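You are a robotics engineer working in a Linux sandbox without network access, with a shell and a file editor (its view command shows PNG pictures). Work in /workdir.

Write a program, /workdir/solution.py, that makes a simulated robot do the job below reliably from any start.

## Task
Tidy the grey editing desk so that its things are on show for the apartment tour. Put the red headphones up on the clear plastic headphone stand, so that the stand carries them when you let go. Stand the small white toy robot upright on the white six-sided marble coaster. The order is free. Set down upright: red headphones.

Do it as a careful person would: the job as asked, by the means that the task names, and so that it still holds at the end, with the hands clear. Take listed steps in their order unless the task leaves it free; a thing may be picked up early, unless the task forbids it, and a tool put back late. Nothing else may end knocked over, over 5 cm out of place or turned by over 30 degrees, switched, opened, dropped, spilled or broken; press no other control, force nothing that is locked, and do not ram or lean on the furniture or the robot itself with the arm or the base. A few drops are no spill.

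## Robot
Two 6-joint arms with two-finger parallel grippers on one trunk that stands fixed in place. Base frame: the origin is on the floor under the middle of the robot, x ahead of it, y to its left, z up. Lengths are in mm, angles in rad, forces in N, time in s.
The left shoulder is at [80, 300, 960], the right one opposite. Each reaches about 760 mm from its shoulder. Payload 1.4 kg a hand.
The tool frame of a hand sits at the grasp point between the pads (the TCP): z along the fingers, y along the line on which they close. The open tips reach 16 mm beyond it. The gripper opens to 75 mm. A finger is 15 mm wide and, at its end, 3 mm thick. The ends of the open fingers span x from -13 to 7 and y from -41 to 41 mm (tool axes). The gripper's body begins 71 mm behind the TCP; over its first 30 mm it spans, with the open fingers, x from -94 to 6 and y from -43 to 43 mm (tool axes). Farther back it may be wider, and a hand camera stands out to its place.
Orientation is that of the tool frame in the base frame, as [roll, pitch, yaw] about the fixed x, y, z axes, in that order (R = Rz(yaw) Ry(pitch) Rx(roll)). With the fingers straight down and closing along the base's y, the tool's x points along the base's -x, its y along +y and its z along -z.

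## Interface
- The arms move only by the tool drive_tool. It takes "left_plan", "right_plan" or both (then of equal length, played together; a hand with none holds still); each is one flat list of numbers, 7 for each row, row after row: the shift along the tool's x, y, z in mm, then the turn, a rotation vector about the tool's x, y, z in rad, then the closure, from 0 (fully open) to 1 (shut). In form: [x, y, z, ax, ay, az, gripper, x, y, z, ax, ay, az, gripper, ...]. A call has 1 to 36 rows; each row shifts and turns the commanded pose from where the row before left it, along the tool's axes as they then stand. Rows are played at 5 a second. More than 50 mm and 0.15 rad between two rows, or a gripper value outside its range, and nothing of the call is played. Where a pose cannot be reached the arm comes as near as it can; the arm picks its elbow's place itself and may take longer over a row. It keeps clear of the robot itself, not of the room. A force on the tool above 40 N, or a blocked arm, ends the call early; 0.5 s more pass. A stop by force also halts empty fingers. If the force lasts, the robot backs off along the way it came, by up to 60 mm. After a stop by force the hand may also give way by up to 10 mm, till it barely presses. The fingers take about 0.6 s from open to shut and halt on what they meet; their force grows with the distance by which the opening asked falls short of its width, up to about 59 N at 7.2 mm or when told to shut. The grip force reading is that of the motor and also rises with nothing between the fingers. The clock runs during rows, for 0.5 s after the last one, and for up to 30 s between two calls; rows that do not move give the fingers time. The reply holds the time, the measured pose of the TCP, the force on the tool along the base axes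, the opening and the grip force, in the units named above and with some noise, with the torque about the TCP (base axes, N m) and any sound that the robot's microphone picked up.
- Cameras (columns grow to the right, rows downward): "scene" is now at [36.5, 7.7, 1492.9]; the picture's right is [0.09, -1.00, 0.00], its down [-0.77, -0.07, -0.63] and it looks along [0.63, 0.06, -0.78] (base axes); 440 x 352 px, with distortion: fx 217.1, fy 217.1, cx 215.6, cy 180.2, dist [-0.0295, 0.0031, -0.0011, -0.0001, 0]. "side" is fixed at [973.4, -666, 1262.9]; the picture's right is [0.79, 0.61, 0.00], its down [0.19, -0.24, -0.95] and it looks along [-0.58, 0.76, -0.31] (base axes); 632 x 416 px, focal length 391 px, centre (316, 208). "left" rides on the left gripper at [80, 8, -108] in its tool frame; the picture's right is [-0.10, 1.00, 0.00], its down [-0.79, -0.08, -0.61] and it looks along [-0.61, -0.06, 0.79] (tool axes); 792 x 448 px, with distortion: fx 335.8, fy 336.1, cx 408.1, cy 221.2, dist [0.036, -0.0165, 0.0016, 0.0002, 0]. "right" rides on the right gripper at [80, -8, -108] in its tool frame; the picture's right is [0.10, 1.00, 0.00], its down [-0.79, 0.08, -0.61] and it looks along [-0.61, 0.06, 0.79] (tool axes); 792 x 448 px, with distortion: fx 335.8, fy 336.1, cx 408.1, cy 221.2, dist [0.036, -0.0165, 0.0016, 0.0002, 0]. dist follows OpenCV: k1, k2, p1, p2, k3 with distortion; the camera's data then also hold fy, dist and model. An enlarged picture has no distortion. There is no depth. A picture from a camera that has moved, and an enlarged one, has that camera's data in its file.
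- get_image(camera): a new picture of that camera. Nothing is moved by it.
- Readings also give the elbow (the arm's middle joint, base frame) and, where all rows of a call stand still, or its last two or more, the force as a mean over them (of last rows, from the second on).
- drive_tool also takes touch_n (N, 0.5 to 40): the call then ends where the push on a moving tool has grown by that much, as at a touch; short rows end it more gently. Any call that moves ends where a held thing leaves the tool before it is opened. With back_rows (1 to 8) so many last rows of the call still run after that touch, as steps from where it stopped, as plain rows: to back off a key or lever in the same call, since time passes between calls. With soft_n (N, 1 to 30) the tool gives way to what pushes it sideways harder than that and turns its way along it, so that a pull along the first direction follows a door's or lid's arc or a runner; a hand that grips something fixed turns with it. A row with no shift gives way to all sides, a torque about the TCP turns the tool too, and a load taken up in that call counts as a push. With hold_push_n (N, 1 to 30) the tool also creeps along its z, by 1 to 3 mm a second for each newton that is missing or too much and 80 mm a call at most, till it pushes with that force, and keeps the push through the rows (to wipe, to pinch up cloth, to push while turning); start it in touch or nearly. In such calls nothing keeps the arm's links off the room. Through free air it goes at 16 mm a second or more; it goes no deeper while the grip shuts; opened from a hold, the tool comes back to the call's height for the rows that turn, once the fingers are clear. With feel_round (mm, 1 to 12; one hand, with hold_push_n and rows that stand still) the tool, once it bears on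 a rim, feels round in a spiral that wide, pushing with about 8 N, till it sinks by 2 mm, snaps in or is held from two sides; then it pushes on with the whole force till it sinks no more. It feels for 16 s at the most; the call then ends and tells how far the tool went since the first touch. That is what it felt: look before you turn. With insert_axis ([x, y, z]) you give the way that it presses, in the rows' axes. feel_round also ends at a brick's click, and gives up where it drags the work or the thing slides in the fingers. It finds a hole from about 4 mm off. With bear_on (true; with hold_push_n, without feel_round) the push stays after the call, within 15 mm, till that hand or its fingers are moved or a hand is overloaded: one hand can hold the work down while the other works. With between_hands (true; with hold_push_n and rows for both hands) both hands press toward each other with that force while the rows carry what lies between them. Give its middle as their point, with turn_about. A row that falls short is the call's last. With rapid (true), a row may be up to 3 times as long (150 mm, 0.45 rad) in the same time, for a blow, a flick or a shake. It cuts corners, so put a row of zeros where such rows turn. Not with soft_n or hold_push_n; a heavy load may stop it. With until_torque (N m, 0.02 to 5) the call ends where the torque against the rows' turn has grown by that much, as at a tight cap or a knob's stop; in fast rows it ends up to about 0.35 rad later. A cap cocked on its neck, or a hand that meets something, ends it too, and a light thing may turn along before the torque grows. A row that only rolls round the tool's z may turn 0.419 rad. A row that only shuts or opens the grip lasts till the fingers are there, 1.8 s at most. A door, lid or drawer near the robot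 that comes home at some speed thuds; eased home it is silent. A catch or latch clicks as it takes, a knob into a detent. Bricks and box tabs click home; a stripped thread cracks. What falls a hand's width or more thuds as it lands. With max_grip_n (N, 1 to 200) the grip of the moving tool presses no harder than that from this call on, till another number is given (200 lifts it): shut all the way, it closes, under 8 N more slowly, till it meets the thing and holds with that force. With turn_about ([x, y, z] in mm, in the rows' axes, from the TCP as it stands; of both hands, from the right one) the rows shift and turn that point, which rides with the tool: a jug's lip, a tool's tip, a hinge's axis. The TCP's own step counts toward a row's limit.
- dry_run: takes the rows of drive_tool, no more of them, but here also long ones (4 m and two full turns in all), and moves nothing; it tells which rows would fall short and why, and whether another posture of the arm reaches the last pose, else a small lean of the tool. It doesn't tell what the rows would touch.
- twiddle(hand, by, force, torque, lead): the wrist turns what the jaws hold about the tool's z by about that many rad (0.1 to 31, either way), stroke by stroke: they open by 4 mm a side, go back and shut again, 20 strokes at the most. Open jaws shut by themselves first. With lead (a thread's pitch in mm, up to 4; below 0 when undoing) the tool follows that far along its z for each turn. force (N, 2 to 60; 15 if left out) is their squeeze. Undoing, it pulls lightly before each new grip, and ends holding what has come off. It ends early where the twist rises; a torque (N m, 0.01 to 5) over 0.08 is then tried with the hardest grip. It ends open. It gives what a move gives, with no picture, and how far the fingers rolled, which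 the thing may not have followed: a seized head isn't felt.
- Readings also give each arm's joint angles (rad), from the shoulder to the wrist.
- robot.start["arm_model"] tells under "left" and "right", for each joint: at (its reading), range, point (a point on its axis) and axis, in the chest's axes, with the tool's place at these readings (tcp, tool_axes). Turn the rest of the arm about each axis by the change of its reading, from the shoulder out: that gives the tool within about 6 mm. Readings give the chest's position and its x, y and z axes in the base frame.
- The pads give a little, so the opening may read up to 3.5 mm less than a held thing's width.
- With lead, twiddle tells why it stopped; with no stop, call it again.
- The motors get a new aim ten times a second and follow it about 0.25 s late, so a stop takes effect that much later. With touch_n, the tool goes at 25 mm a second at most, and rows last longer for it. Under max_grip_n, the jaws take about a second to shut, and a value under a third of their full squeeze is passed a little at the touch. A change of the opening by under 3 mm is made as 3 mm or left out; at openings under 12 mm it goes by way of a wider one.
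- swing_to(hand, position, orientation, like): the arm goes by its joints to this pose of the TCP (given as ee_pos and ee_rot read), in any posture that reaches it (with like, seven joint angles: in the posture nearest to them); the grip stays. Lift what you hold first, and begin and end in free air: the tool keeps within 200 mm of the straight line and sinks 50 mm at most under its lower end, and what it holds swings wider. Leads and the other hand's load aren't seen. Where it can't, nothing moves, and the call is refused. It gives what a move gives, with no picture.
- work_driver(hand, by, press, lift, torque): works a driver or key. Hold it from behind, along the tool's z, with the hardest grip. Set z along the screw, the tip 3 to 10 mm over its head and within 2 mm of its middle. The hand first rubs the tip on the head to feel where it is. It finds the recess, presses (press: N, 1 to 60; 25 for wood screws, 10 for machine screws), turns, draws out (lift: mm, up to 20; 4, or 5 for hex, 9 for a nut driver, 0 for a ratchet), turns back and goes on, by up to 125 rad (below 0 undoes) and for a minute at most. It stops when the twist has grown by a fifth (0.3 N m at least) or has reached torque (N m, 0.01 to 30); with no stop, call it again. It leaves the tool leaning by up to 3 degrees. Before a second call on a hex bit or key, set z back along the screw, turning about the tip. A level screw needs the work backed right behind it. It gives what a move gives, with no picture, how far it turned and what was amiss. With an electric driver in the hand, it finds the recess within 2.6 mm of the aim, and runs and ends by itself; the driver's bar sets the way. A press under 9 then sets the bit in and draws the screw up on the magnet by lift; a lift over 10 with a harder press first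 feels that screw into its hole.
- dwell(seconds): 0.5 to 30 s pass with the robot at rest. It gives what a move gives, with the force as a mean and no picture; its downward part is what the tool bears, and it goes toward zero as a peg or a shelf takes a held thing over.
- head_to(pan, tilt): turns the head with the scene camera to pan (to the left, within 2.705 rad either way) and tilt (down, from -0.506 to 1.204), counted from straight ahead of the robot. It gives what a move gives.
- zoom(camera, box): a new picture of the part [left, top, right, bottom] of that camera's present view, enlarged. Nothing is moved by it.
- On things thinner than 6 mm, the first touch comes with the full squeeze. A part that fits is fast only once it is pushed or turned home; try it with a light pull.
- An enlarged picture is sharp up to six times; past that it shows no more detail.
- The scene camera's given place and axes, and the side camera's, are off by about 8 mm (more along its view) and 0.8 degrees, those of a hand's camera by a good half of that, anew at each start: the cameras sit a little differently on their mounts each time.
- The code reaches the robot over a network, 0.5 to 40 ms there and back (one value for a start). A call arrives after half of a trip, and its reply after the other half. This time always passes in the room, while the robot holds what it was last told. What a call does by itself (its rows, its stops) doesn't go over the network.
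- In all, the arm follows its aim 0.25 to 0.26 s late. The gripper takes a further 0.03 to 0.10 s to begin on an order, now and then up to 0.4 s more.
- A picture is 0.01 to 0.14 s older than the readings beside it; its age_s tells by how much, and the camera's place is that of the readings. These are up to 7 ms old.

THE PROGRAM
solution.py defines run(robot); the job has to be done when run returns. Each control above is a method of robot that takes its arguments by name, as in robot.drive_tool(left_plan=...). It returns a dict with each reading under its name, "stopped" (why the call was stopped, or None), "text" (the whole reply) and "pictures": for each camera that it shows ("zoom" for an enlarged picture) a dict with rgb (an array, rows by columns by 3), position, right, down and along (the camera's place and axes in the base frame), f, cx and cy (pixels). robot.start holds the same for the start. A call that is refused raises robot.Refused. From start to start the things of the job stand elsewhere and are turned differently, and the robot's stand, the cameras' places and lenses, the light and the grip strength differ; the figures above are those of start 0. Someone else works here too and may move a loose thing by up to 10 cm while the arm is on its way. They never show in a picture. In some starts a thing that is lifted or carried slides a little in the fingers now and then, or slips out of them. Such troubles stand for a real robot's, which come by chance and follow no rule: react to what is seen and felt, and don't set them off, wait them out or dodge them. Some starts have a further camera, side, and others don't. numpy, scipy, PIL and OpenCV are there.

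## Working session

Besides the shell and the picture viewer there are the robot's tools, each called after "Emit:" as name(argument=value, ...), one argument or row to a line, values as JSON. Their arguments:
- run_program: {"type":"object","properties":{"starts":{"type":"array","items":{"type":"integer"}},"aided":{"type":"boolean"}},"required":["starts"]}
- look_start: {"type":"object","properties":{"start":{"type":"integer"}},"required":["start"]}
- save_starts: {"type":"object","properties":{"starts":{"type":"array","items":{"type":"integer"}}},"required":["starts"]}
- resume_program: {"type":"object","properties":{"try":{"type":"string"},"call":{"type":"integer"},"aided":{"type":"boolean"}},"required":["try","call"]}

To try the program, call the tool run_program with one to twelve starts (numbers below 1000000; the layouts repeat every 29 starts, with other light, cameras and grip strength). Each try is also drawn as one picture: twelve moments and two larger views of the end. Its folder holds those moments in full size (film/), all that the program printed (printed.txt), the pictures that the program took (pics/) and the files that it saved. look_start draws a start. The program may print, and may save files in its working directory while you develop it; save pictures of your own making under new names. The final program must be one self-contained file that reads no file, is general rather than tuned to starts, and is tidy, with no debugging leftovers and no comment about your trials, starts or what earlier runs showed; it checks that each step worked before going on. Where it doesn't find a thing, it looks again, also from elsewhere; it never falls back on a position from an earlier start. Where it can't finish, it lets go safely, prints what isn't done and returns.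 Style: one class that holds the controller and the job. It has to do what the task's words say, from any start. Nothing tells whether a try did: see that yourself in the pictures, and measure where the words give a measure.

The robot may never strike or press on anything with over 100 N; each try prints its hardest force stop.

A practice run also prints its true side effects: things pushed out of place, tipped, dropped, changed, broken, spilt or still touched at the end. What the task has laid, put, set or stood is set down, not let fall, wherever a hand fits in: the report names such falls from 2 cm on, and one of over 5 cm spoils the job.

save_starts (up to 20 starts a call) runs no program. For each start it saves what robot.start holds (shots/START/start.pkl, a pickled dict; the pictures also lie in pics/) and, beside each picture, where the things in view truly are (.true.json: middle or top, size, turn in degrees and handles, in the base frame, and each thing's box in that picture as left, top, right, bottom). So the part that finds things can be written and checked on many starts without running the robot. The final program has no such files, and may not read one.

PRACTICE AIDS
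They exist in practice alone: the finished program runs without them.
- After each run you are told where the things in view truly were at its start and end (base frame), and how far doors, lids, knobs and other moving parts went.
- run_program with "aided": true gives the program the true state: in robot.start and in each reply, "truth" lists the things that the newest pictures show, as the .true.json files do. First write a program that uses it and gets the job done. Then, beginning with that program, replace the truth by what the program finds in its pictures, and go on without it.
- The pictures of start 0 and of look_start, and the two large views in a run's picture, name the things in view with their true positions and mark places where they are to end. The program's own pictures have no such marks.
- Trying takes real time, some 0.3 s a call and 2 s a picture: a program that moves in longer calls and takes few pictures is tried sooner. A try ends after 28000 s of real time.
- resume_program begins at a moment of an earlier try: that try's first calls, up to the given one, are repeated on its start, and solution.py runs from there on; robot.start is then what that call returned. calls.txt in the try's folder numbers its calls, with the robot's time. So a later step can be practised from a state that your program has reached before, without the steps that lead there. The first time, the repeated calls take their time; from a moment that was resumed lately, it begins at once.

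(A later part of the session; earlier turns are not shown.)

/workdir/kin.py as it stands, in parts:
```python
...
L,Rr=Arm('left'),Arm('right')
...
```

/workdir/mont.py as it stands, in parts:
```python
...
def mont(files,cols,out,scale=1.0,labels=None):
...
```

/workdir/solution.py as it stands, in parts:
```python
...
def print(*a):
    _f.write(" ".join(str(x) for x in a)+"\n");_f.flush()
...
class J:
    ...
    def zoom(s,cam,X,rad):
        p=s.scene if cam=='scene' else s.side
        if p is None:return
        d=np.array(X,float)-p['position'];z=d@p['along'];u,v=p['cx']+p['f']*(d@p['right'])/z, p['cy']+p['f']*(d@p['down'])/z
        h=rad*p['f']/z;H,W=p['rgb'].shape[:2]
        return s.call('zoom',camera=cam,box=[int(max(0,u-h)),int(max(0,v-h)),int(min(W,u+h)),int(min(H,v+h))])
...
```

```bash
cd /workdir; ls; cat solution.py; cat util.py kin.py
```

```text
kin.py
mont.py
pics
runs
shots
show.py
solution.py
start0
summ.py
tl.py
util.py
v
import numpy as np, pickle, time
from scipy.spatial.transform import Rotation as Rot
np.set_printoptions(precision=1,suppress=True,linewidth=200)
def tool(az,pitch,roll=0):
    az,pitch,roll=np.radians([az,pitch,roll])
    z=np.array([np.cos(az)*np.cos(pitch),np.sin(az)*np.cos(pitch),-np.sin(pitch)]);y=np.array([-np.sin(az),np.cos(az),0])
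    return np.c_[np.cross(y,z),y,z]@Rot.from_rotvec([0,0,roll]).as_matrix()
def Rz(a):return Rot.from_euler('z',a,degrees=True).as_matrix()
def Rx(a):return Rot.from_euler('x',a,degrees=True).as_matrix()
_f=open("dev.txt","w")
def print(*a):
    _f.write(" ".join(str(x) for x in a)+"\n");_f.flush()
class Lost(Exception):pass
class J:
    def __init__(s,robot):
        s.r=robot;s.last=robot.start;s.log=[]
        s.cmd={h:s.pose(h) for h in('left','right')};s.g={'left':0,'right':0}
        s.scene=robot.start['pictures']['scene'];s.side=robot.start['pictures'].get('side')
        s.truth={t['name']:t for t in robot.start['truth']}
    def pose(s,h): return np.array(s.last[h+'_ee_pos']),Rot.from_euler('xyz',s.last[h+'_ee_rot']).as_matrix()
    def call(s,name,**k):
        t=time.time();r=getattr(s.r,name)(**k)
        s.log.append((name,k,{a:b for a,b in r.items() if a!='pictures'},list(r.get('pictures',{}))))
        if 'left_ee_pos' in r:s.last=r
        print(len(s.log),name,'%.1f'%(time.time()-t),list(r.get('pictures',{})),r.get('time_s'),r['stopped'])
        for t in r.get('truth',[]): s.truth[t['name']]=t
        return r
    def move(s,h,p=None,R=None,g=None,v=30,w=0.12,still=0,**k):
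        p0,R0=s.cmd[h];p=p0 if p is None else np.array(p,float);R=R0 if R is None else R
        if g is not None:s.g[h]=g
        rv=Rot.from_matrix(R0.T@R).as_rotvec();n=int(max(1,np.ceil(np.linalg.norm(p-p0)/v),np.ceil(np.linalg.norm(rv)/w)))
        rows=[]
        for i in range(n):
            Ri=R0@Rot.from_rotvec(rv*i/n).as_matrix()
            rows+=[*(Ri.T@(p-p0)/n),*(rv/n),s.g[h]]
        rows+=[0,0,0,0,0,0,s.g[h]]*still
        r=s.call('drive_tool',**{h+'_plan':[float(x) for x in rows]},**k)
        s.cmd[h]=(p,R);a,B=s.pose(h)
        extra=[l for l in r['text'].split('\n') if not l.startswith(('left_','right_','chest','head','time','truth','left joints','right joints','stopped'))]
        if extra:print('!!!',extra)
        if r['stopped'] or 'out of reach' in r['text']: s.cmd[h]=(a,B)
        print('   ',h,'cmd',p,'err',a-p,np.degrees(Rot.from_matrix(B@R.T).as_rotvec()),'F',r[h+'_ft_force'],'gap',r[h+'_finger_gap'],r[h+'_grasp_force'])
        for n in('red headphones','toy robot','headphone stand','marble coaster'):
            t=s.truth[n];print('      ',n,t['centre'],t['yaw'],t['tilt'])
        if s.g[h]==1 and r[h+'_finger_gap']<8: raise Lost(h)
        return r
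    def zoom(s,cam,X,rad):
        p=s.scene if cam=='scene' else s.side
        if p is None:return
        d=np.array(X,float)-p['position'];z=d@p['along'];u,v=p['cx']+p['f']*(d@p['right'])/z, p['cy']+p['f']*(d@p['down'])/z
        h=rad*p['f']/z;H,W=p['rgb'].shape[:2]
        return s.call('zoom',camera=cam,box=[int(max(0,u-h)),int(max(0,v-h)),int(min(W,u+h)),int(min(H,v+h))])
    def go(s,h,p,R=None,n=2,tol=2.5,**k):
        p=np.array(p,float);s.move(h,p+(s.cmd[h][0]-s.pose(h)[0])*k.pop('keep',0),R,**k)
        for i in range(n):
            e=p-s.pose(h)[0]
            if np.linalg.norm(e)<tol:break
            s.move(h,s.cmd[h][0]+e)
    def C(s,n):return np.array(s.truth[n]['centre'])
HP,ST,CO,TOY='red headphones','headphone stand','marble coaster','toy robot'
def phones(j):
    C=j.C
    a=np.radians(72)
    y=np.array([np.sin(a),0,-np.cos(a)]);z=np.array([0,-1,0.]);G=np.c_[np.cross(y,z),y,z];g=np.array([-84,0,48.])
    def aim():
        Ro=Rz(j.truth[HP]['yaw'])@Rx(101);return C(HP)+Ro@g,Ro@G
    gp,Rg=aim()
    j.move('right',gp-Rg[:,2]*140+Rg[:,0]*60,Rg)
    j.call('get_image',camera='right')
    gp,Rg=aim()
    j.move('right',gp-Rg[:,2]*60,Rg)
    j.call('get_image',camera='right')
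    while np.linalg.norm(aim()[0]-gp)>5:
        gp,Rg=aim();j.move('right',gp-Rg[:,2]*60,Rg)
    j.go('right',gp,v=15)
    j.move('right',g=1,still=2)
    j.call('get_image',camera='right')
    hp=C(HP);yaw=j.truth[HP]['yaw']
    j.move('right',gp+[0,0,45],v=15)
    def put(c,R,**k): j.move('right',c+R@g+[0,0,15],R@G,**k)
    st=C(ST)
    az=np.degrees(np.arctan2(st[1],st[0]-36))+15;f=Rz(az)[:,0]
    c1=np.array([hp[0]+20,hp[1]-40,870])
    put(c1,Rz(yaw+10)@Rx(55),v=25,w=0.1)
    Rf=Rz(az+90)
    tgt=np.array([st[0],st[1],935])
    put((tgt-f*120+c1)/2+[0,0,25],Rz(az+75)@Rx(15),v=25,w=0.1)
    j.zoom('scene',C(HP),140);j.zoom('side',C(HP),140)
    st=C(ST);tgt=np.array([st[0],st[1],935])
    put(tgt-f*120,Rf,v=25,w=0.1)
    j.move('right',R=Rot.from_matrix(Rf@G@j.pose('right')[1].T).as_matrix()@j.cmd['right'][1])
    j.call('get_image',camera='right')
    j.zoom('scene',(C(HP)+C(ST))/2,200);j.zoom('side',C(HP),140)
    def servo(d,n=2,v=10):
        for i in range(n):
            st=C(ST);e=np.array([st[0],st[1],935])-f*d-C(HP)
            if np.linalg.norm(e)<2:break
            j.move('right',j.cmd['right'][0]+e,v=v)
    servo(70,3)
    j.zoom('scene',tgt-f*30,170)
    servo(35,1)
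    j.zoom('scene',tgt,170)
    servo(0,2)
    j.call('get_image',camera='right')
    j.zoom('scene',tgt,170);j.zoom('side',tgt,170)
    for k in range(6):
        j.move('right',j.cmd['right'][0]-[0,0,7])
    j.zoom('scene',tgt,170)
    j.move('right',g=0.25,still=3)
    j.move('right',j.cmd['right'][0]-f*80,v=15)
    j.move('right',[330,-360,970],tool(-10,50),g=0)
    j.zoom('scene',tgt,170);j.zoom('side',tgt,170)
def toy(j):
    C=j.C
    def aim():
        az=j.truth[TOY]['yaw']+90
        return C(TOY)+[0,0,27]-6*Rz(az)[:,0],tool(az,25),Rz(az)[:,0]
    h,Rt,f=aim()
    j.move('left',h-f*110+[0,0,40],Rt)
    j.call('get_image',camera='left')
    h,Rt,f=aim()
    j.go('left',h-f*50+[0,0,10],Rt,n=1)
    j.call('get_image',camera='left')
    while np.linalg.norm(aim()[0]-h)>5:
        h,Rt,f=aim();j.go('left',h-f*50+[0,0,10],Rt,n=1)
    j.go('left',h,v=10,n=1)
    j.move('left',g=1,max_grip_n=30,still=4)
    j.call('get_image',camera='left')
    j.move('left',j.cmd['left'][0]-f*10+[0,0,50],v=15)
    co=C(CO)
    az=np.degrees(np.arctan2(co[1]-300,co[0]-60));f=Rz(az)[:,0]
    j.move('left',h+[-120,-100,25],tool(az,25),v=25)
    j.zoom('scene',C(TOY),90)
    co=C(CO)
    t=np.array([co[0],co[1],848])-f*10
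    j.move('left',t+[0,0,45]-f*50,v=25)
    j.zoom('scene',co+[0,0,50],120)
    co=C(CO)
    t=np.array([co[0],co[1],848])-f*10
    j.move('left',t+[0,0,25],v=20)
    j.zoom('scene',co+[0,0,50],120)
    for k in range(5):
        j.move('left',j.cmd['left'][0]-[0,0,7])
    j.call('get_image',camera='left')
    j.move('left',g=0,still=3)
    j.move('left',j.cmd['left'][0]-f*70+[0,0,40],v=15)
    j.call('get_image',camera='left')
    j.move('left',[380,200,970],tool(-15,50))
    j.zoom('scene',co+[0,0,50],120)
def run(robot):
    j=J(robot)
    try:
        j.call('head_to',pan=-0.1,tilt=0.85)
        j.move('left',j.cmd['left'][0]+[0,0,50])
        j.move('left',[330,330,980],tool(5,60))
        j.move('right',[330,-360,970],tool(-10,60))
        j.scene=j.call('get_image',camera='scene')['pictures']['scene']
        j.zoom('scene',j.C(HP),170);j.zoom('scene',j.C(ST),200);j.zoom('scene',j.C(TOY),120);j.zoom('scene',j.C(CO),120)
        for step,h in((phones,'right'),(toy,'left')):
            try: step(j)
            except Lost:
                print('LOST',h);j.call('dwell',seconds=2);j.move(h,g=0,still=2)
                j.move(h,j.cmd[h][0]+[-40,0,60]);j.move(h,[330,360*(1 if h=='left' else -1),980],tool(0,60))
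                j.call('get_image',camera='scene');j.zoom('scene',j.C(HP if h=='right' else TOY),150)
    finally:
        pickle.dump(j.log,open('log.pkl','wb'))
import json,cv2,numpy as np
from scipy.spatial.transform import Rotation as Rot
def load(f):
    f=f[:-4] if f.endswith('.png') else f
    p=json.load(open(f+'.json'))
    for k in ('position','right','down','along','dist'):
        if k in p:p[k]=np.array(p[k],float)
    p['rgb']=cv2.imread(f+'.png')[:,:,::-1].copy()
    return p
def proj(p,X):
    d=np.atleast_2d(X)-p['position'];z=d@p['along'];x=d@p['right']/z;y=d@p['down']/z
    if 'dist' in p:
        k1,k2,p1,p2,k3=p['dist'];r=x*x+y*y;s=1+k1*r+k2*r*r
        x,y=x*s+2*p1*x*y+p2*(r+2*x*x),y*s+p1*(r+2*y*y)+2*p2*x*y
    return np.c_[p['cx']+p['f']*x,p['cy']+p.get('fy',p['f'])*y]
def ray(p,uv):
    uv=np.atleast_2d(np.array(uv,float))
    K=np.array([[p['f'],0,p['cx']],[0,p.get('fy',p['f']),p['cy']],[0,0,1]])
    n=cv2.undistortPoints(uv[:,None,:],K,p.get('dist',np.zeros(5)))[:,0]
    d=n[:,:1]*p['right']+n[:,1:]*p['down']+p['along']
    return d/np.linalg.norm(d,axis=1)[:,None]
def onz(p,uv,z):
    d=ray(p,uv);return p['position']+d*((z-p['position'][2])/d[:,2:])
def grid(f,out,box=None,s=3,step=20,gamma=1.0):
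    im=cv2.imread(f) if isinstance(f,str) else f
    if gamma!=1: im=(255*(im/255.)**gamma).astype(np.uint8)
    if box is None: box=(0,0,im.shape[1],im.shape[0])
    x0,y0,x1,y1=box
    im=cv2.resize(im[y0:y1,x0:x1],None,fx=s,fy=s,interpolation=cv2.INTER_CUBIC)
    for x in range((x0//step+1)*step,x1,step):
        for y in range((y0//step+1)*step,y1,step):
            cv2.circle(im,(int((x-x0+.5)*s),int((y-y0+.5)*s)),1,(0,255,0),-1)
        cv2.putText(im,str(x),(int((x-x0)*s)-12,12),0,0.4,(0,255,255),1)
    for y in range((y0//step+1)*step,y1,step): cv2.putText(im,str(y),(0,int((y-y0)*s)+4),0,0.4,(0,255,255),1)
    if out: cv2.imwrite(out,im)
    return im
import pickle,numpy as np
from scipy.spatial.transform import Rotation as Rot
from scipy.optimize import least_squares
S=pickle.load(open('/workdir/shots/0/start.pkl','rb'))
class Arm:
    def __init__(s,side):
        m=S['arm_model'][side];k=[0,1,3,4,5,6]
        s.at=np.array(m['at'])[k];s.rng=np.array(m['range'])[k]
        s.pt=np.array(m['point'])[k]+[0,0,960];s.ax=np.array(m['axis'])[k];s.ax/=np.linalg.norm(s.ax,axis=1)[:,None]
        s.tcp=np.array(m['tcp'])+[0,0,960];s.R=Rot.from_matrix(np.array(m['tool_axes']).T).as_matrix()
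    def fk(s,q,pts=False):
        R=np.eye(3);t=np.zeros(3);P=[]
        for i in range(6):
            P.append(R@s.pt[i]+t)
            r=Rot.from_rotvec(s.ax[i]*(q[i]-s.at[i])).as_matrix()
            t=t+R@(s.pt[i]-r@s.pt[i]);R=R@r
        if pts:return np.array(P)
        return R@s.tcp+t,R@s.R
    def ik(s,p,R,q0=None):
        def f(q):
            a,B=s.fk(q);return np.r_[a-p,200*Rot.from_matrix(B@R.T).as_rotvec()]
        best=None
        for g in ([q0] if q0 is not None else [])+[s.at,np.array([0,1.2,1.0,0,1.57,0])]:
            r=least_squares(f,np.clip(g,s.rng[:,0]+1e-3,s.rng[:,1]-1e-3),bounds=(s.rng[:,0],s.rng[:,1]))
            if best is None or r.cost<best.cost:best=r
            if r.cost<1e-3:break
        return best.x,np.linalg.norm(best.fun)
def tool(az,pitch,roll=0):
    az,pitch,roll=np.radians([az,pitch,roll])
    z=np.array([np.cos(az)*np.cos(pitch),np.sin(az)*np.cos(pitch),-np.sin(pitch)]);y=np.array([-np.sin(az),np.cos(az),0])
    return np.c_[np.cross(y,z),y,z]@Rot.from_rotvec([0,0,roll]).as_matrix()
L,Rr=Arm('left'),Arm('right')
if __name__=='__main__':
    np.set_printoptions(precision=2,suppress=True)
    for n,A,p,azs in [('toy',L,(674,172,946),[-3]),('toy',L,(745,172,946),[-3]),('toy',L,(709,207,946),[-3]),('toy',L,(709,136,946),[-3]),('co',L,(695,-104,848),[-32]),('co',L,(694,-150,848),[-35]),('co',L,(599,-214,848),[-44]),('co',L,(640,-185,848),[-40]),('co',L,(536,-134,848),[-42]),('toyR',Rr,(674,172,946),[20,38]),('coR',Rr,(695,-104,848),[17])]:
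        for az in azs:
          for pitch in (15,30,45,60):
            q,e=A.ik(np.array(p,float),tool(az,pitch));print(n,p,az,pitch,q,round(e,1))
    for p in [(809,-320,975),(618,-310,975),(793,-330,1010),(500,-250,1010),(450,-250,1010)]:
        for az in (0,-20,-35,25):
            for pitch in (0,25):
                q,e=Rr.ik(np.array(p,float),tool(az,pitch,-30));print('hang',p,az,pitch,q,round(e,1))
```

```bash
cd /workdir; cat mont.py tl.py show.py; ls runs runs/007_start3 runs/007_start3/pics; cat shots/0/pics/000_scene.true.json; cat shots/0/pics/000_scene.json
```

```text
import sys,cv2,numpy as np
def mont(files,cols,out,scale=1.0,labels=None):
    ims=[cv2.imread(f) if isinstance(f,str) else f for f in files]
    ims=[cv2.resize(i,None,fx=scale,fy=scale,interpolation=cv2.INTER_CUBIC if scale>1 else cv2.INTER_AREA) for i in ims]
    h=max(i.shape[0] for i in ims);w=max(i.shape[1] for i in ims)
    rows=(len(ims)+cols-1)//cols
    M=np.zeros((rows*h,cols*w,3),np.uint8)
    for k,i in enumerate(ims):
        r,c=divmod(k,cols);M[r*h:r*h+i.shape[0],c*w:c*w+i.shape[1]]=i
        if labels: cv2.putText(M,str(labels[k]),(c*w+4,r*h+16),cv2.FONT_HERSHEY_SIMPLEX,0.55,(0,255,255),2)
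    cv2.imwrite(out,M)
if __name__=='__main__':
    mont(sys.argv[4:],int(sys.argv[2]),sys.argv[1],float(sys.argv[3]),[f.split('/')[-1][:-4] for f in sys.argv[4:]])
import pickle,sys,numpy as np
def tl(d,a=0,b=999):
    L=pickle.load(open(d+'/log.pkl','rb'));last={}
    for i,(n,k,r,p) in enumerate(L,1):
        if 'time_s' not in r: continue
        h='left' if 'left_plan' in k else 'right'
        s=''
        for t in r.get('truth',[]):
            if t['name'] in('red headphones','toy robot','headphone stand','marble coaster'):
                v=(tuple(int(x) for x in t['centre']),int(t['yaw']),t['tilt'])
                if last.get(t['name'],v)!=v: s+=' %s%s'%(t['name'].split()[-1][:3],v)
                last[t['name']]=v
        ex=[l for l in r['text'].split('\n') if not l.startswith(('left_','right_','chest','head','time','truth','left joints','right joints'))]
        if a<=i<=b: print(i,r['time_s'],h[0],[int(x) for x in r[h+'_ee_pos']],r[h+'_finger_gap'],s,[e[:150] for e in ex] or '')
if __name__=='__main__': tl(sys.argv[1],*map(int,sys.argv[2:]))
import sys,re,glob
d=sys.argv[1] if len(sys.argv)>1 else sorted(glob.glob('runs/*'))[-1]
last={}
for l in open(d+'/dev.txt'):
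    l=l.rstrip()
    if l.startswith('       '):
        n=l.split('[')[0]
        if last.get(n)==l: continue
        last[n]=l
    if re.match(r'\d+ (drive_tool .* None$|get_image|zoom)',l): print(l.split()[0],l.split()[1][0],end=' ');continue
    print(l)
runs:
003_start0
004_start0
005_start9
006_start13
006_start9
007_start1
007_start10
007_start116
007_start14
007_start19
007_start22
007_start25
007_start3
007_start31
007_start47
007_start5
007_start8

runs/007_start3:
calls.txt
dev.txt
film
film.png
log.pkl
pics
printed.txt
solution.py

runs/007_start3/pics:
000_left.json
000_left.png
000_right.json
000_right.png
000_scene.json
000_scene.png
000_side.json
000_side.png
006_scene.json
006_scene.png
007_zoom.json
007_zoom.png
008_zoom.json
008_zoom.png
009_zoom.json
009_zoom.png
010_zoom.json
010_zoom.png
012_right.json
012_right.png
014_right.json
014_right.png
019_right.json
019_right.png
024_zoom.json
024_zoom.png
025_zoom.json
025_zoom.png
028_right.json
028_right.png
029_zoom.json
029_zoom.png
030_zoom.json
030_zoom.png
035_zoom.json
035_zoom.png
037_zoom.json
037_zoom.png
039_right.json
039_right.png
040_zoom.json
040_zoom.png
041_zoom.json
041_zoom.png
049_zoom.json
049_zoom.png
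054_zoom.json
054_zoom.png
055_zoom.json
055_zoom.png
058_left.json
058_left.png
061_left.json
061_left.png
066_left.json
066_left.png
069_zoom.json
069_zoom.png
072_zoom.json
072_zoom.png
074_zoom.json
074_zoom.png
080_left.json
080_left.png
084_left.json
084_left.png
087_zoom.json
087_zoom.png
{"time_s": 0.0, "things": [{"name": "red headphones", "centre": [425.0, 28.0, 794.0], "size": [198.0, 89.0, 218.0], "yaw": 45.0, "tilt": 101, "foot_top_z": [730.0, 858.0], "box": [185, 196, 248, 248]}, {"name": "headphone stand", "centre": [634.0, -265.0, 880.0], "size": [124.0, 80.0, 240.0], "yaw": -151.0, "tilt": 0, "foot_top_z": [760.0, 1000.0], "box": [274, 137, 317, 200]}, {"name": "toy robot", "centre": [674.0, 172.0, 917.0], "size": [66.0, 42.0, 96.0], "yaw": -93.0, "tilt": 0, "foot_top_z": [869.0, 965.0], "box": [176, 134, 193, 158]}, {"name": "marble coaster", "centre": [695.0, -104.0, 765.0], "size": [115.0, 100.0, 11.0], "yaw": 142.0, "tilt": 0, "foot_top_z": [760.0, 771.0], "box": [238, 162, 264, 182]}, {"name": "wide video plug", "centre": [273.0, 416.0, 764.0], "size": [31.0, 18.0, 8.0], "yaw": -148.0, "tilt": 0, "foot_top_z": [760.0, 768.0], "box": [96, 249, 103, 260]}, {"name": "left monitor", "centre": [356.0, 580.0, 935.0], "size": [192.0, 192.0, 151.0], "yaw": -26.0, "tilt": 0, "foot_top_z": [860.0, 1011.0], "box": [74, 199, 82, 222]}, {"name": "memory stick", "centre": [208.0, 530.0, 864.0], "size": [63.0, 22.0, 8.0], "yaw": -41.0, "tilt": 0, "foot_top_z": [860.0, 868.0], "box": [27, 258, 38, 269]}, {"name": "left monitor screen", "centre": [347.0, 563.0, 1080.0], "handles": [[345.0, 556.0, 1248.0]], "moves": "turns", "axis": [-0.9, 0.44, 0.0], "pivot": [359.0, 584.0, 1020.0], "now": -0.0, "shut_open": [-2.0, 18.0], "box": [-13, 64, 108, 256]}, {"name": "right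 desk drawer", "centre": [560.0, -45.0, 683.0], "handles": [[432.0, -172.0, 715.0]], "moves": "slides", "axis": [-0.71, -0.71, 0.0], "now": 0.0, "shut_open": [0.0, 180.0], "box": [205, 197, 313, 294]}, {"name": "right monitor", "centre": [744.0, 192.0, 935.0], "size": [192.0, 192.0, 151.0], "yaw": -66.0, "tilt": 0, "foot_top_z": [860.0, 1011.0], "box": [163, 134, 207, 161]}, {"name": "right monitor screen", "centre": [726.0, 186.0, 1080.0], "handles": [[720.0, 182.0, 1248.0]], "moves": "turns", "axis": [-0.41, 0.91, 0.0], "pivot": [748.0, 194.0, 1020.0], "now": -0.0, "shut_open": [-2.0, 18.0], "box": [72, 37, 258, 147]}, {"name": "left white drawer", "centre": [192.0, 637.0, 792.0], "handles": [[120.0, 564.0, 824.0]], "moves": "slides", "axis": [-0.71, -0.71, 0.0], "now": 0.0, "shut_open": [0.0, 180.0], "box": [-13, 257, 89, 332]}, {"name": "card reader", "centre": [192.0, 656.0, 868.0], "size": [52.0, 72.0, 16.0], "yaw": -57.0, "tilt": 0, "foot_top_z": [860.0, 876.0], "box": [-13, 244, 9, 275]}, {"name": "plug adapter", "centre": [122.0, 631.0, 863.0], "size": [29.0, 16.0, 7.0], "yaw": -20.0, "tilt": 0, "foot_top_z": [860.0, 867.0], "box": [-12, 281, -6, 290]}, {"name": "right white drawer", "centre": [759.0, 70.0, 792.0], "handles": [[687.0, -2.0, 824.0]], "moves": "slides", "axis": [-0.71, -0.71, 0.0], "now": 0.0, "shut_open": [0.0, 180.0], "box": [200, 144, 256, 191]}]}{"position": [36.5, 7.7, 1492.9], "right": [0.0932, -0.9956, 0.0], "down": [-0.7722, -0.0723, -0.6312], "along": [0.6285, 0.0588, -0.7756], "f": 217.1, "cx": 215.6, "cy": 180.2, "fy": 217.1, "dist": [-0.0295, 0.0031, -0.0011, -0.0001, 0], "model": "radial", "age_s": 0.043}
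```

```bash
cd /workdir; P=runs/007_start3/pics; python3 mont.py v/a.png 4 1 $P/006_scene.png $P/007_zoom.png $P/008_zoom.png $P/009_zoom.png $P/010_zoom.png $P/024_zoom.png $P/029_zoom.png $P/035_zoom.png $P/037_zoom.png $P/040_zoom.png $P/049_zoom.png $P/054_zoom.png; python3 mont.py v/b.png 2 1 $P/012_right.png $P/014_right.png $P/019_right.png $P/028_right.png $P/058_left.png $P/061_left.png $P/066_left.png $P/084_left.png
```

```text
(no output)
```

View /workdir/v/a.png

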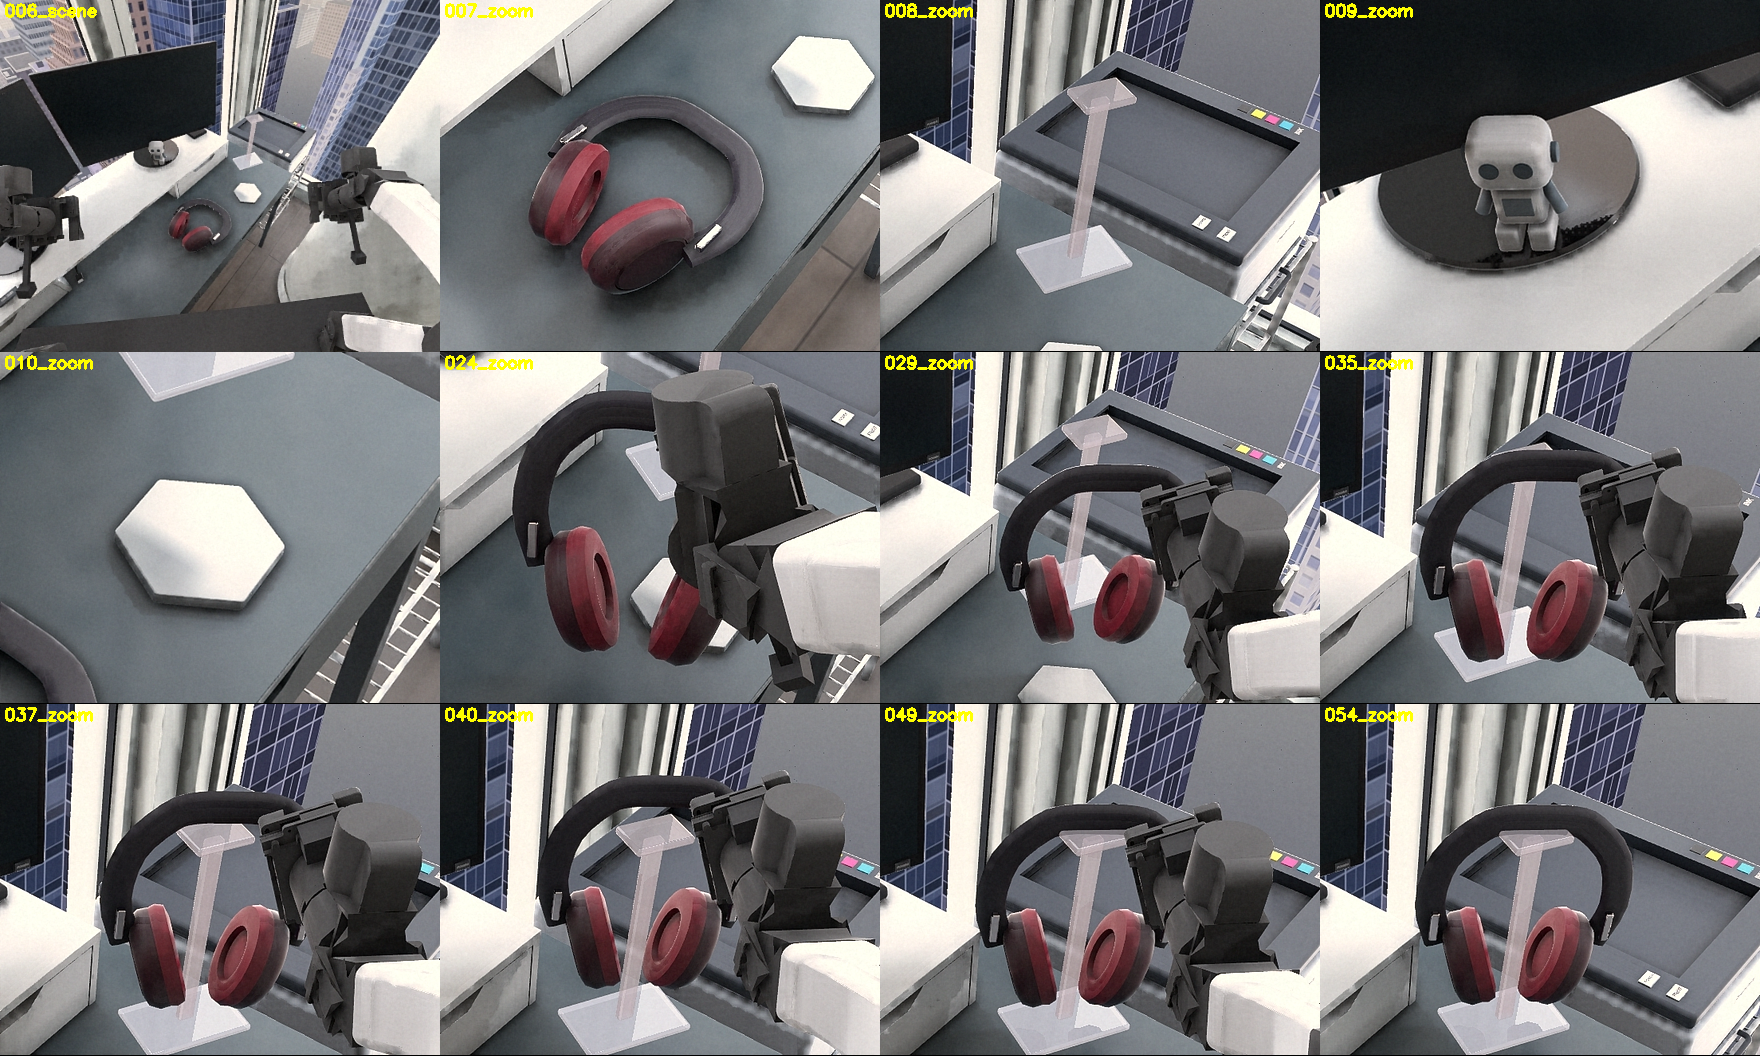

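View /workdir/v/b.png

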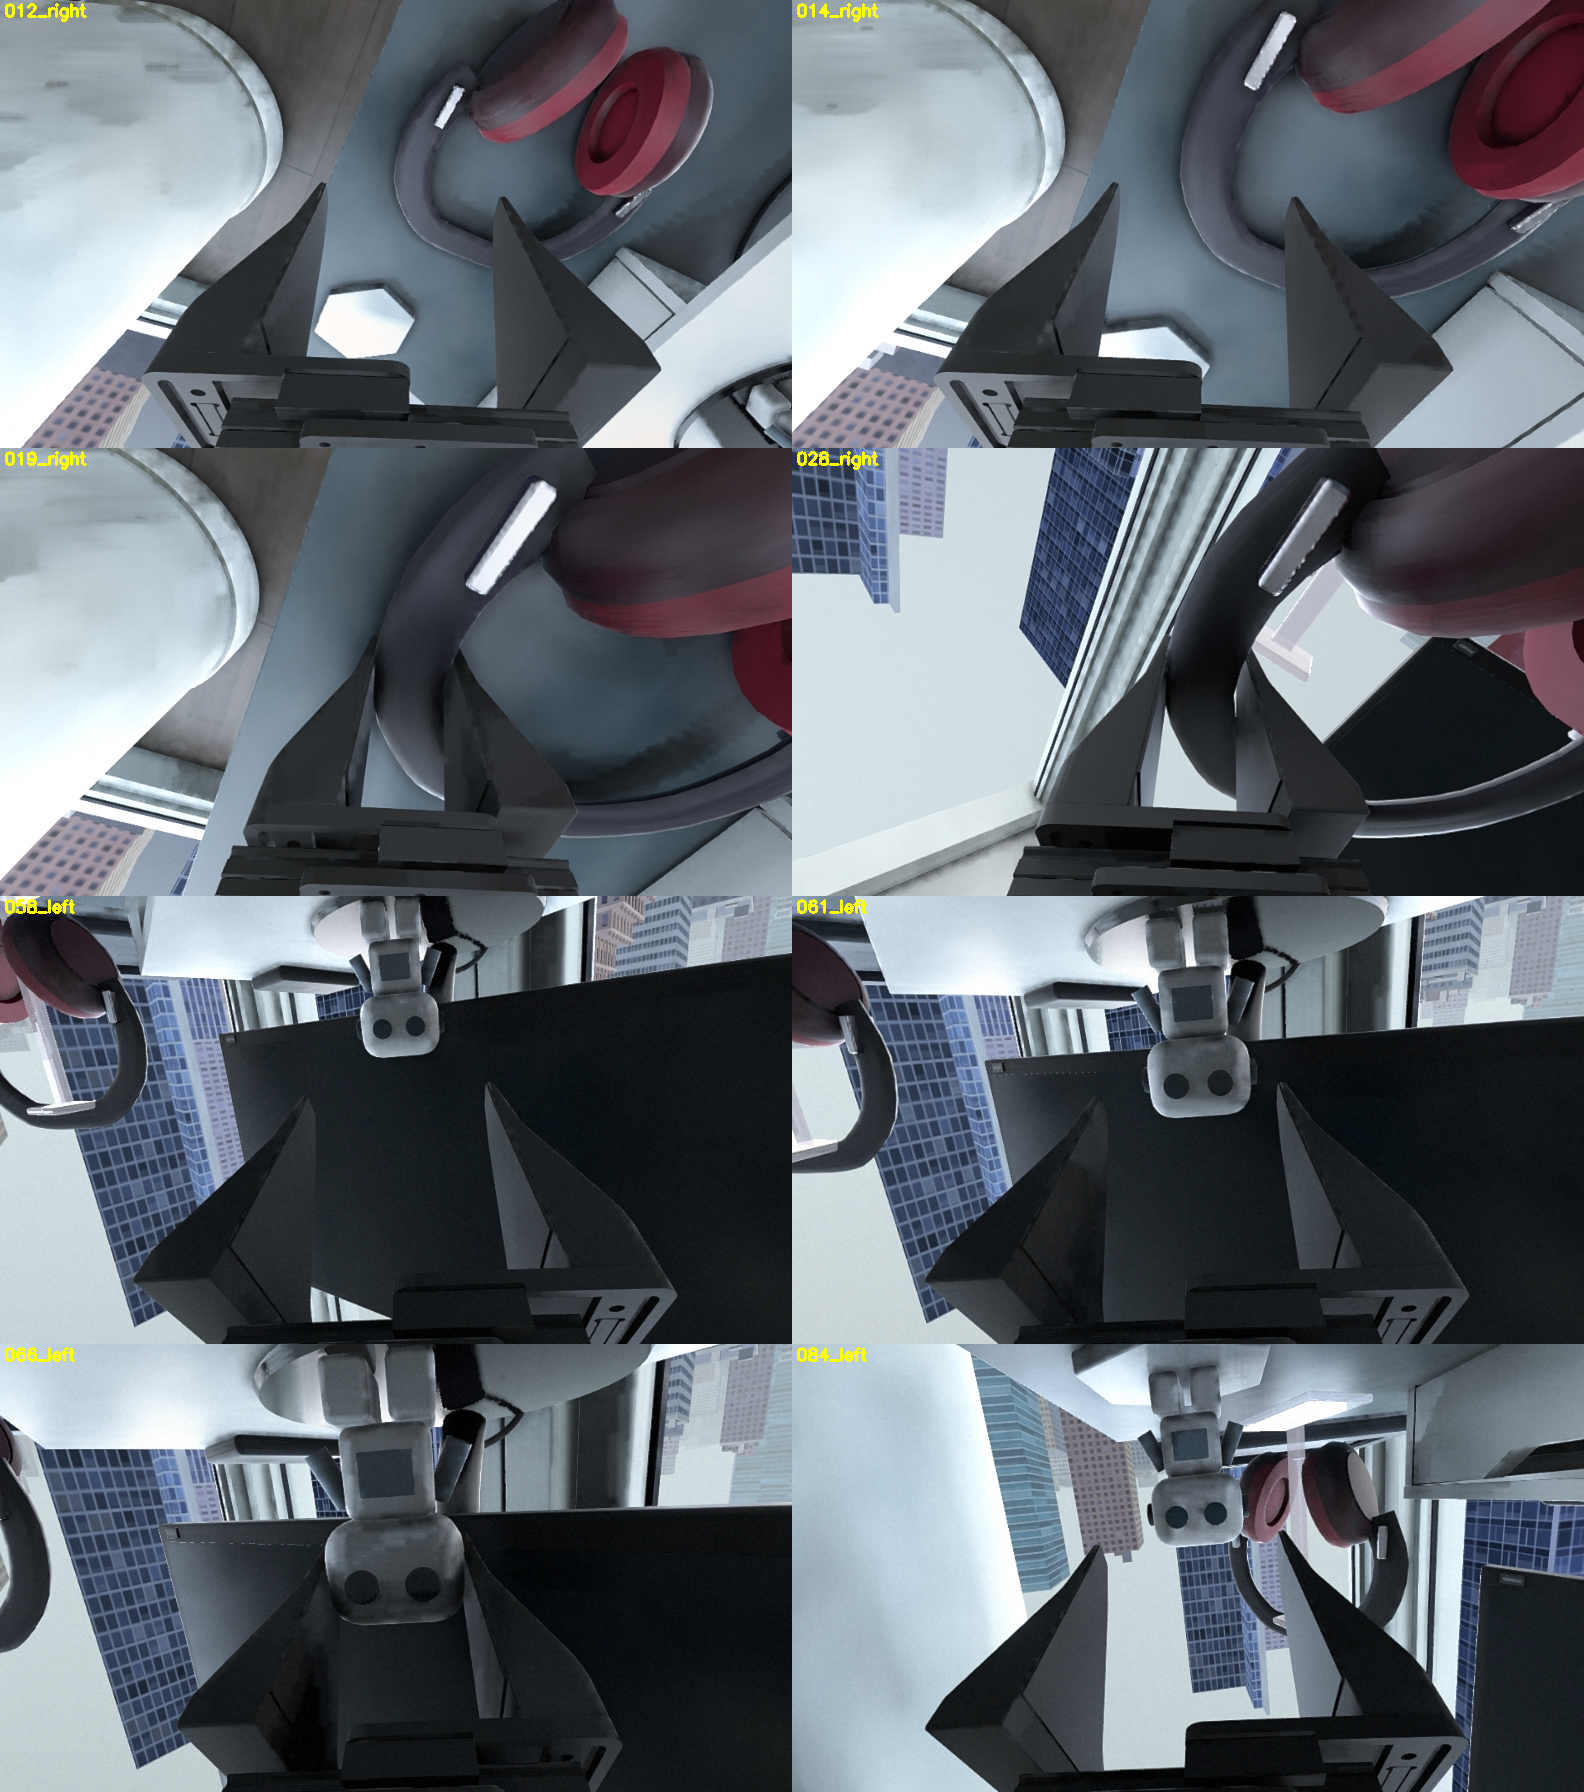

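```bash
cd /workdir; cat > t1.py <<'E'
import cv2,numpy as np,glob
from mont import mont
fs=['runs/007_start3/pics/007_zoom.png','runs/007_start8/pics/008_zoom.png','runs/007_start22/pics/008_zoom.png',sorted(glob.glob('runs/007_start14/pics/*zoom.png'))[-1]]
o=[]
for f in fs:
    im=cv2.imread(f);L=np.log(cv2.GaussianBlur(im[:,:,::-1].astype(np.float32),(0,0),0.8)+12)
    o.append(im)
    for c,k in((L.mean(2)-4.5,90),(L[...,0]-L[...,1],500),(L[...,2]-L[...,1],500)):
        o.append(cv2.cvtColor(np.clip(128+k*c,0,255).astype(np.uint8),8))
mont(o,4,'v/a.png')
E
python3 t1.py; python3 -c "
from kin import *
np.set_printoptions(precision=2,suppress=True)
for A in (L,Rr):print(A.at,A.rng,A.pt,A.ax,A.tcp,sep='\n')"
```

```text
[-0.01  0.46  1.62  1.05  1.56 -0.  ]
[[-2.58  3.02]
 [-1.54  2.06]
 [ 0.03  3.05]
 [-1.54  1.54]
 [ 0.03  3.11]
 [-2.06  2.06]]
[[  60.   300.   919.1]
 [  80.   300.1  960. ]
 [ 198.3  300.8 1196. ]
 [ 440.9  302.1 1126.9]
 [ 480.9  302.4 1053.2]
 [ 441.6  301.9 1017.6]]
[[ 0.    0.   -1.  ]
 [-0.01  1.    0.  ]
 [-0.01  1.    0.  ]
 [-0.01  1.    0.  ]
 [ 1.    0.01  0.01]
 [-0.01  0.01  1.  ]]
[398.4 300.8 886.4]
[ 0.    0.46  1.63  1.04  1.58 -0.01]
[[-2.58  3.02]
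 [-1.54  2.06]
 [ 0.03  3.05]
 [-1.54  1.54]
 [ 0.03  3.11]
 [-2.06  2.06]]
[[  60.  -300.   919.1]
 [  80.  -299.9  960. ]
 [ 198.2 -299.6 1196.1]
 [ 440.5 -298.8 1126.1]
 [ 480.6 -298.7 1052.5]
 [ 441.4 -299.  1016.8]]
[[ 0.    0.    1.  ]
 [-0.    1.    0.  ]
 [-0.    1.    0.  ]
 [-0.    1.    0.  ]
 [-1.   -0.   -0.01]
 [ 0.01 -0.01 -1.  ]]
[ 398.4 -300.2  885.5]
```

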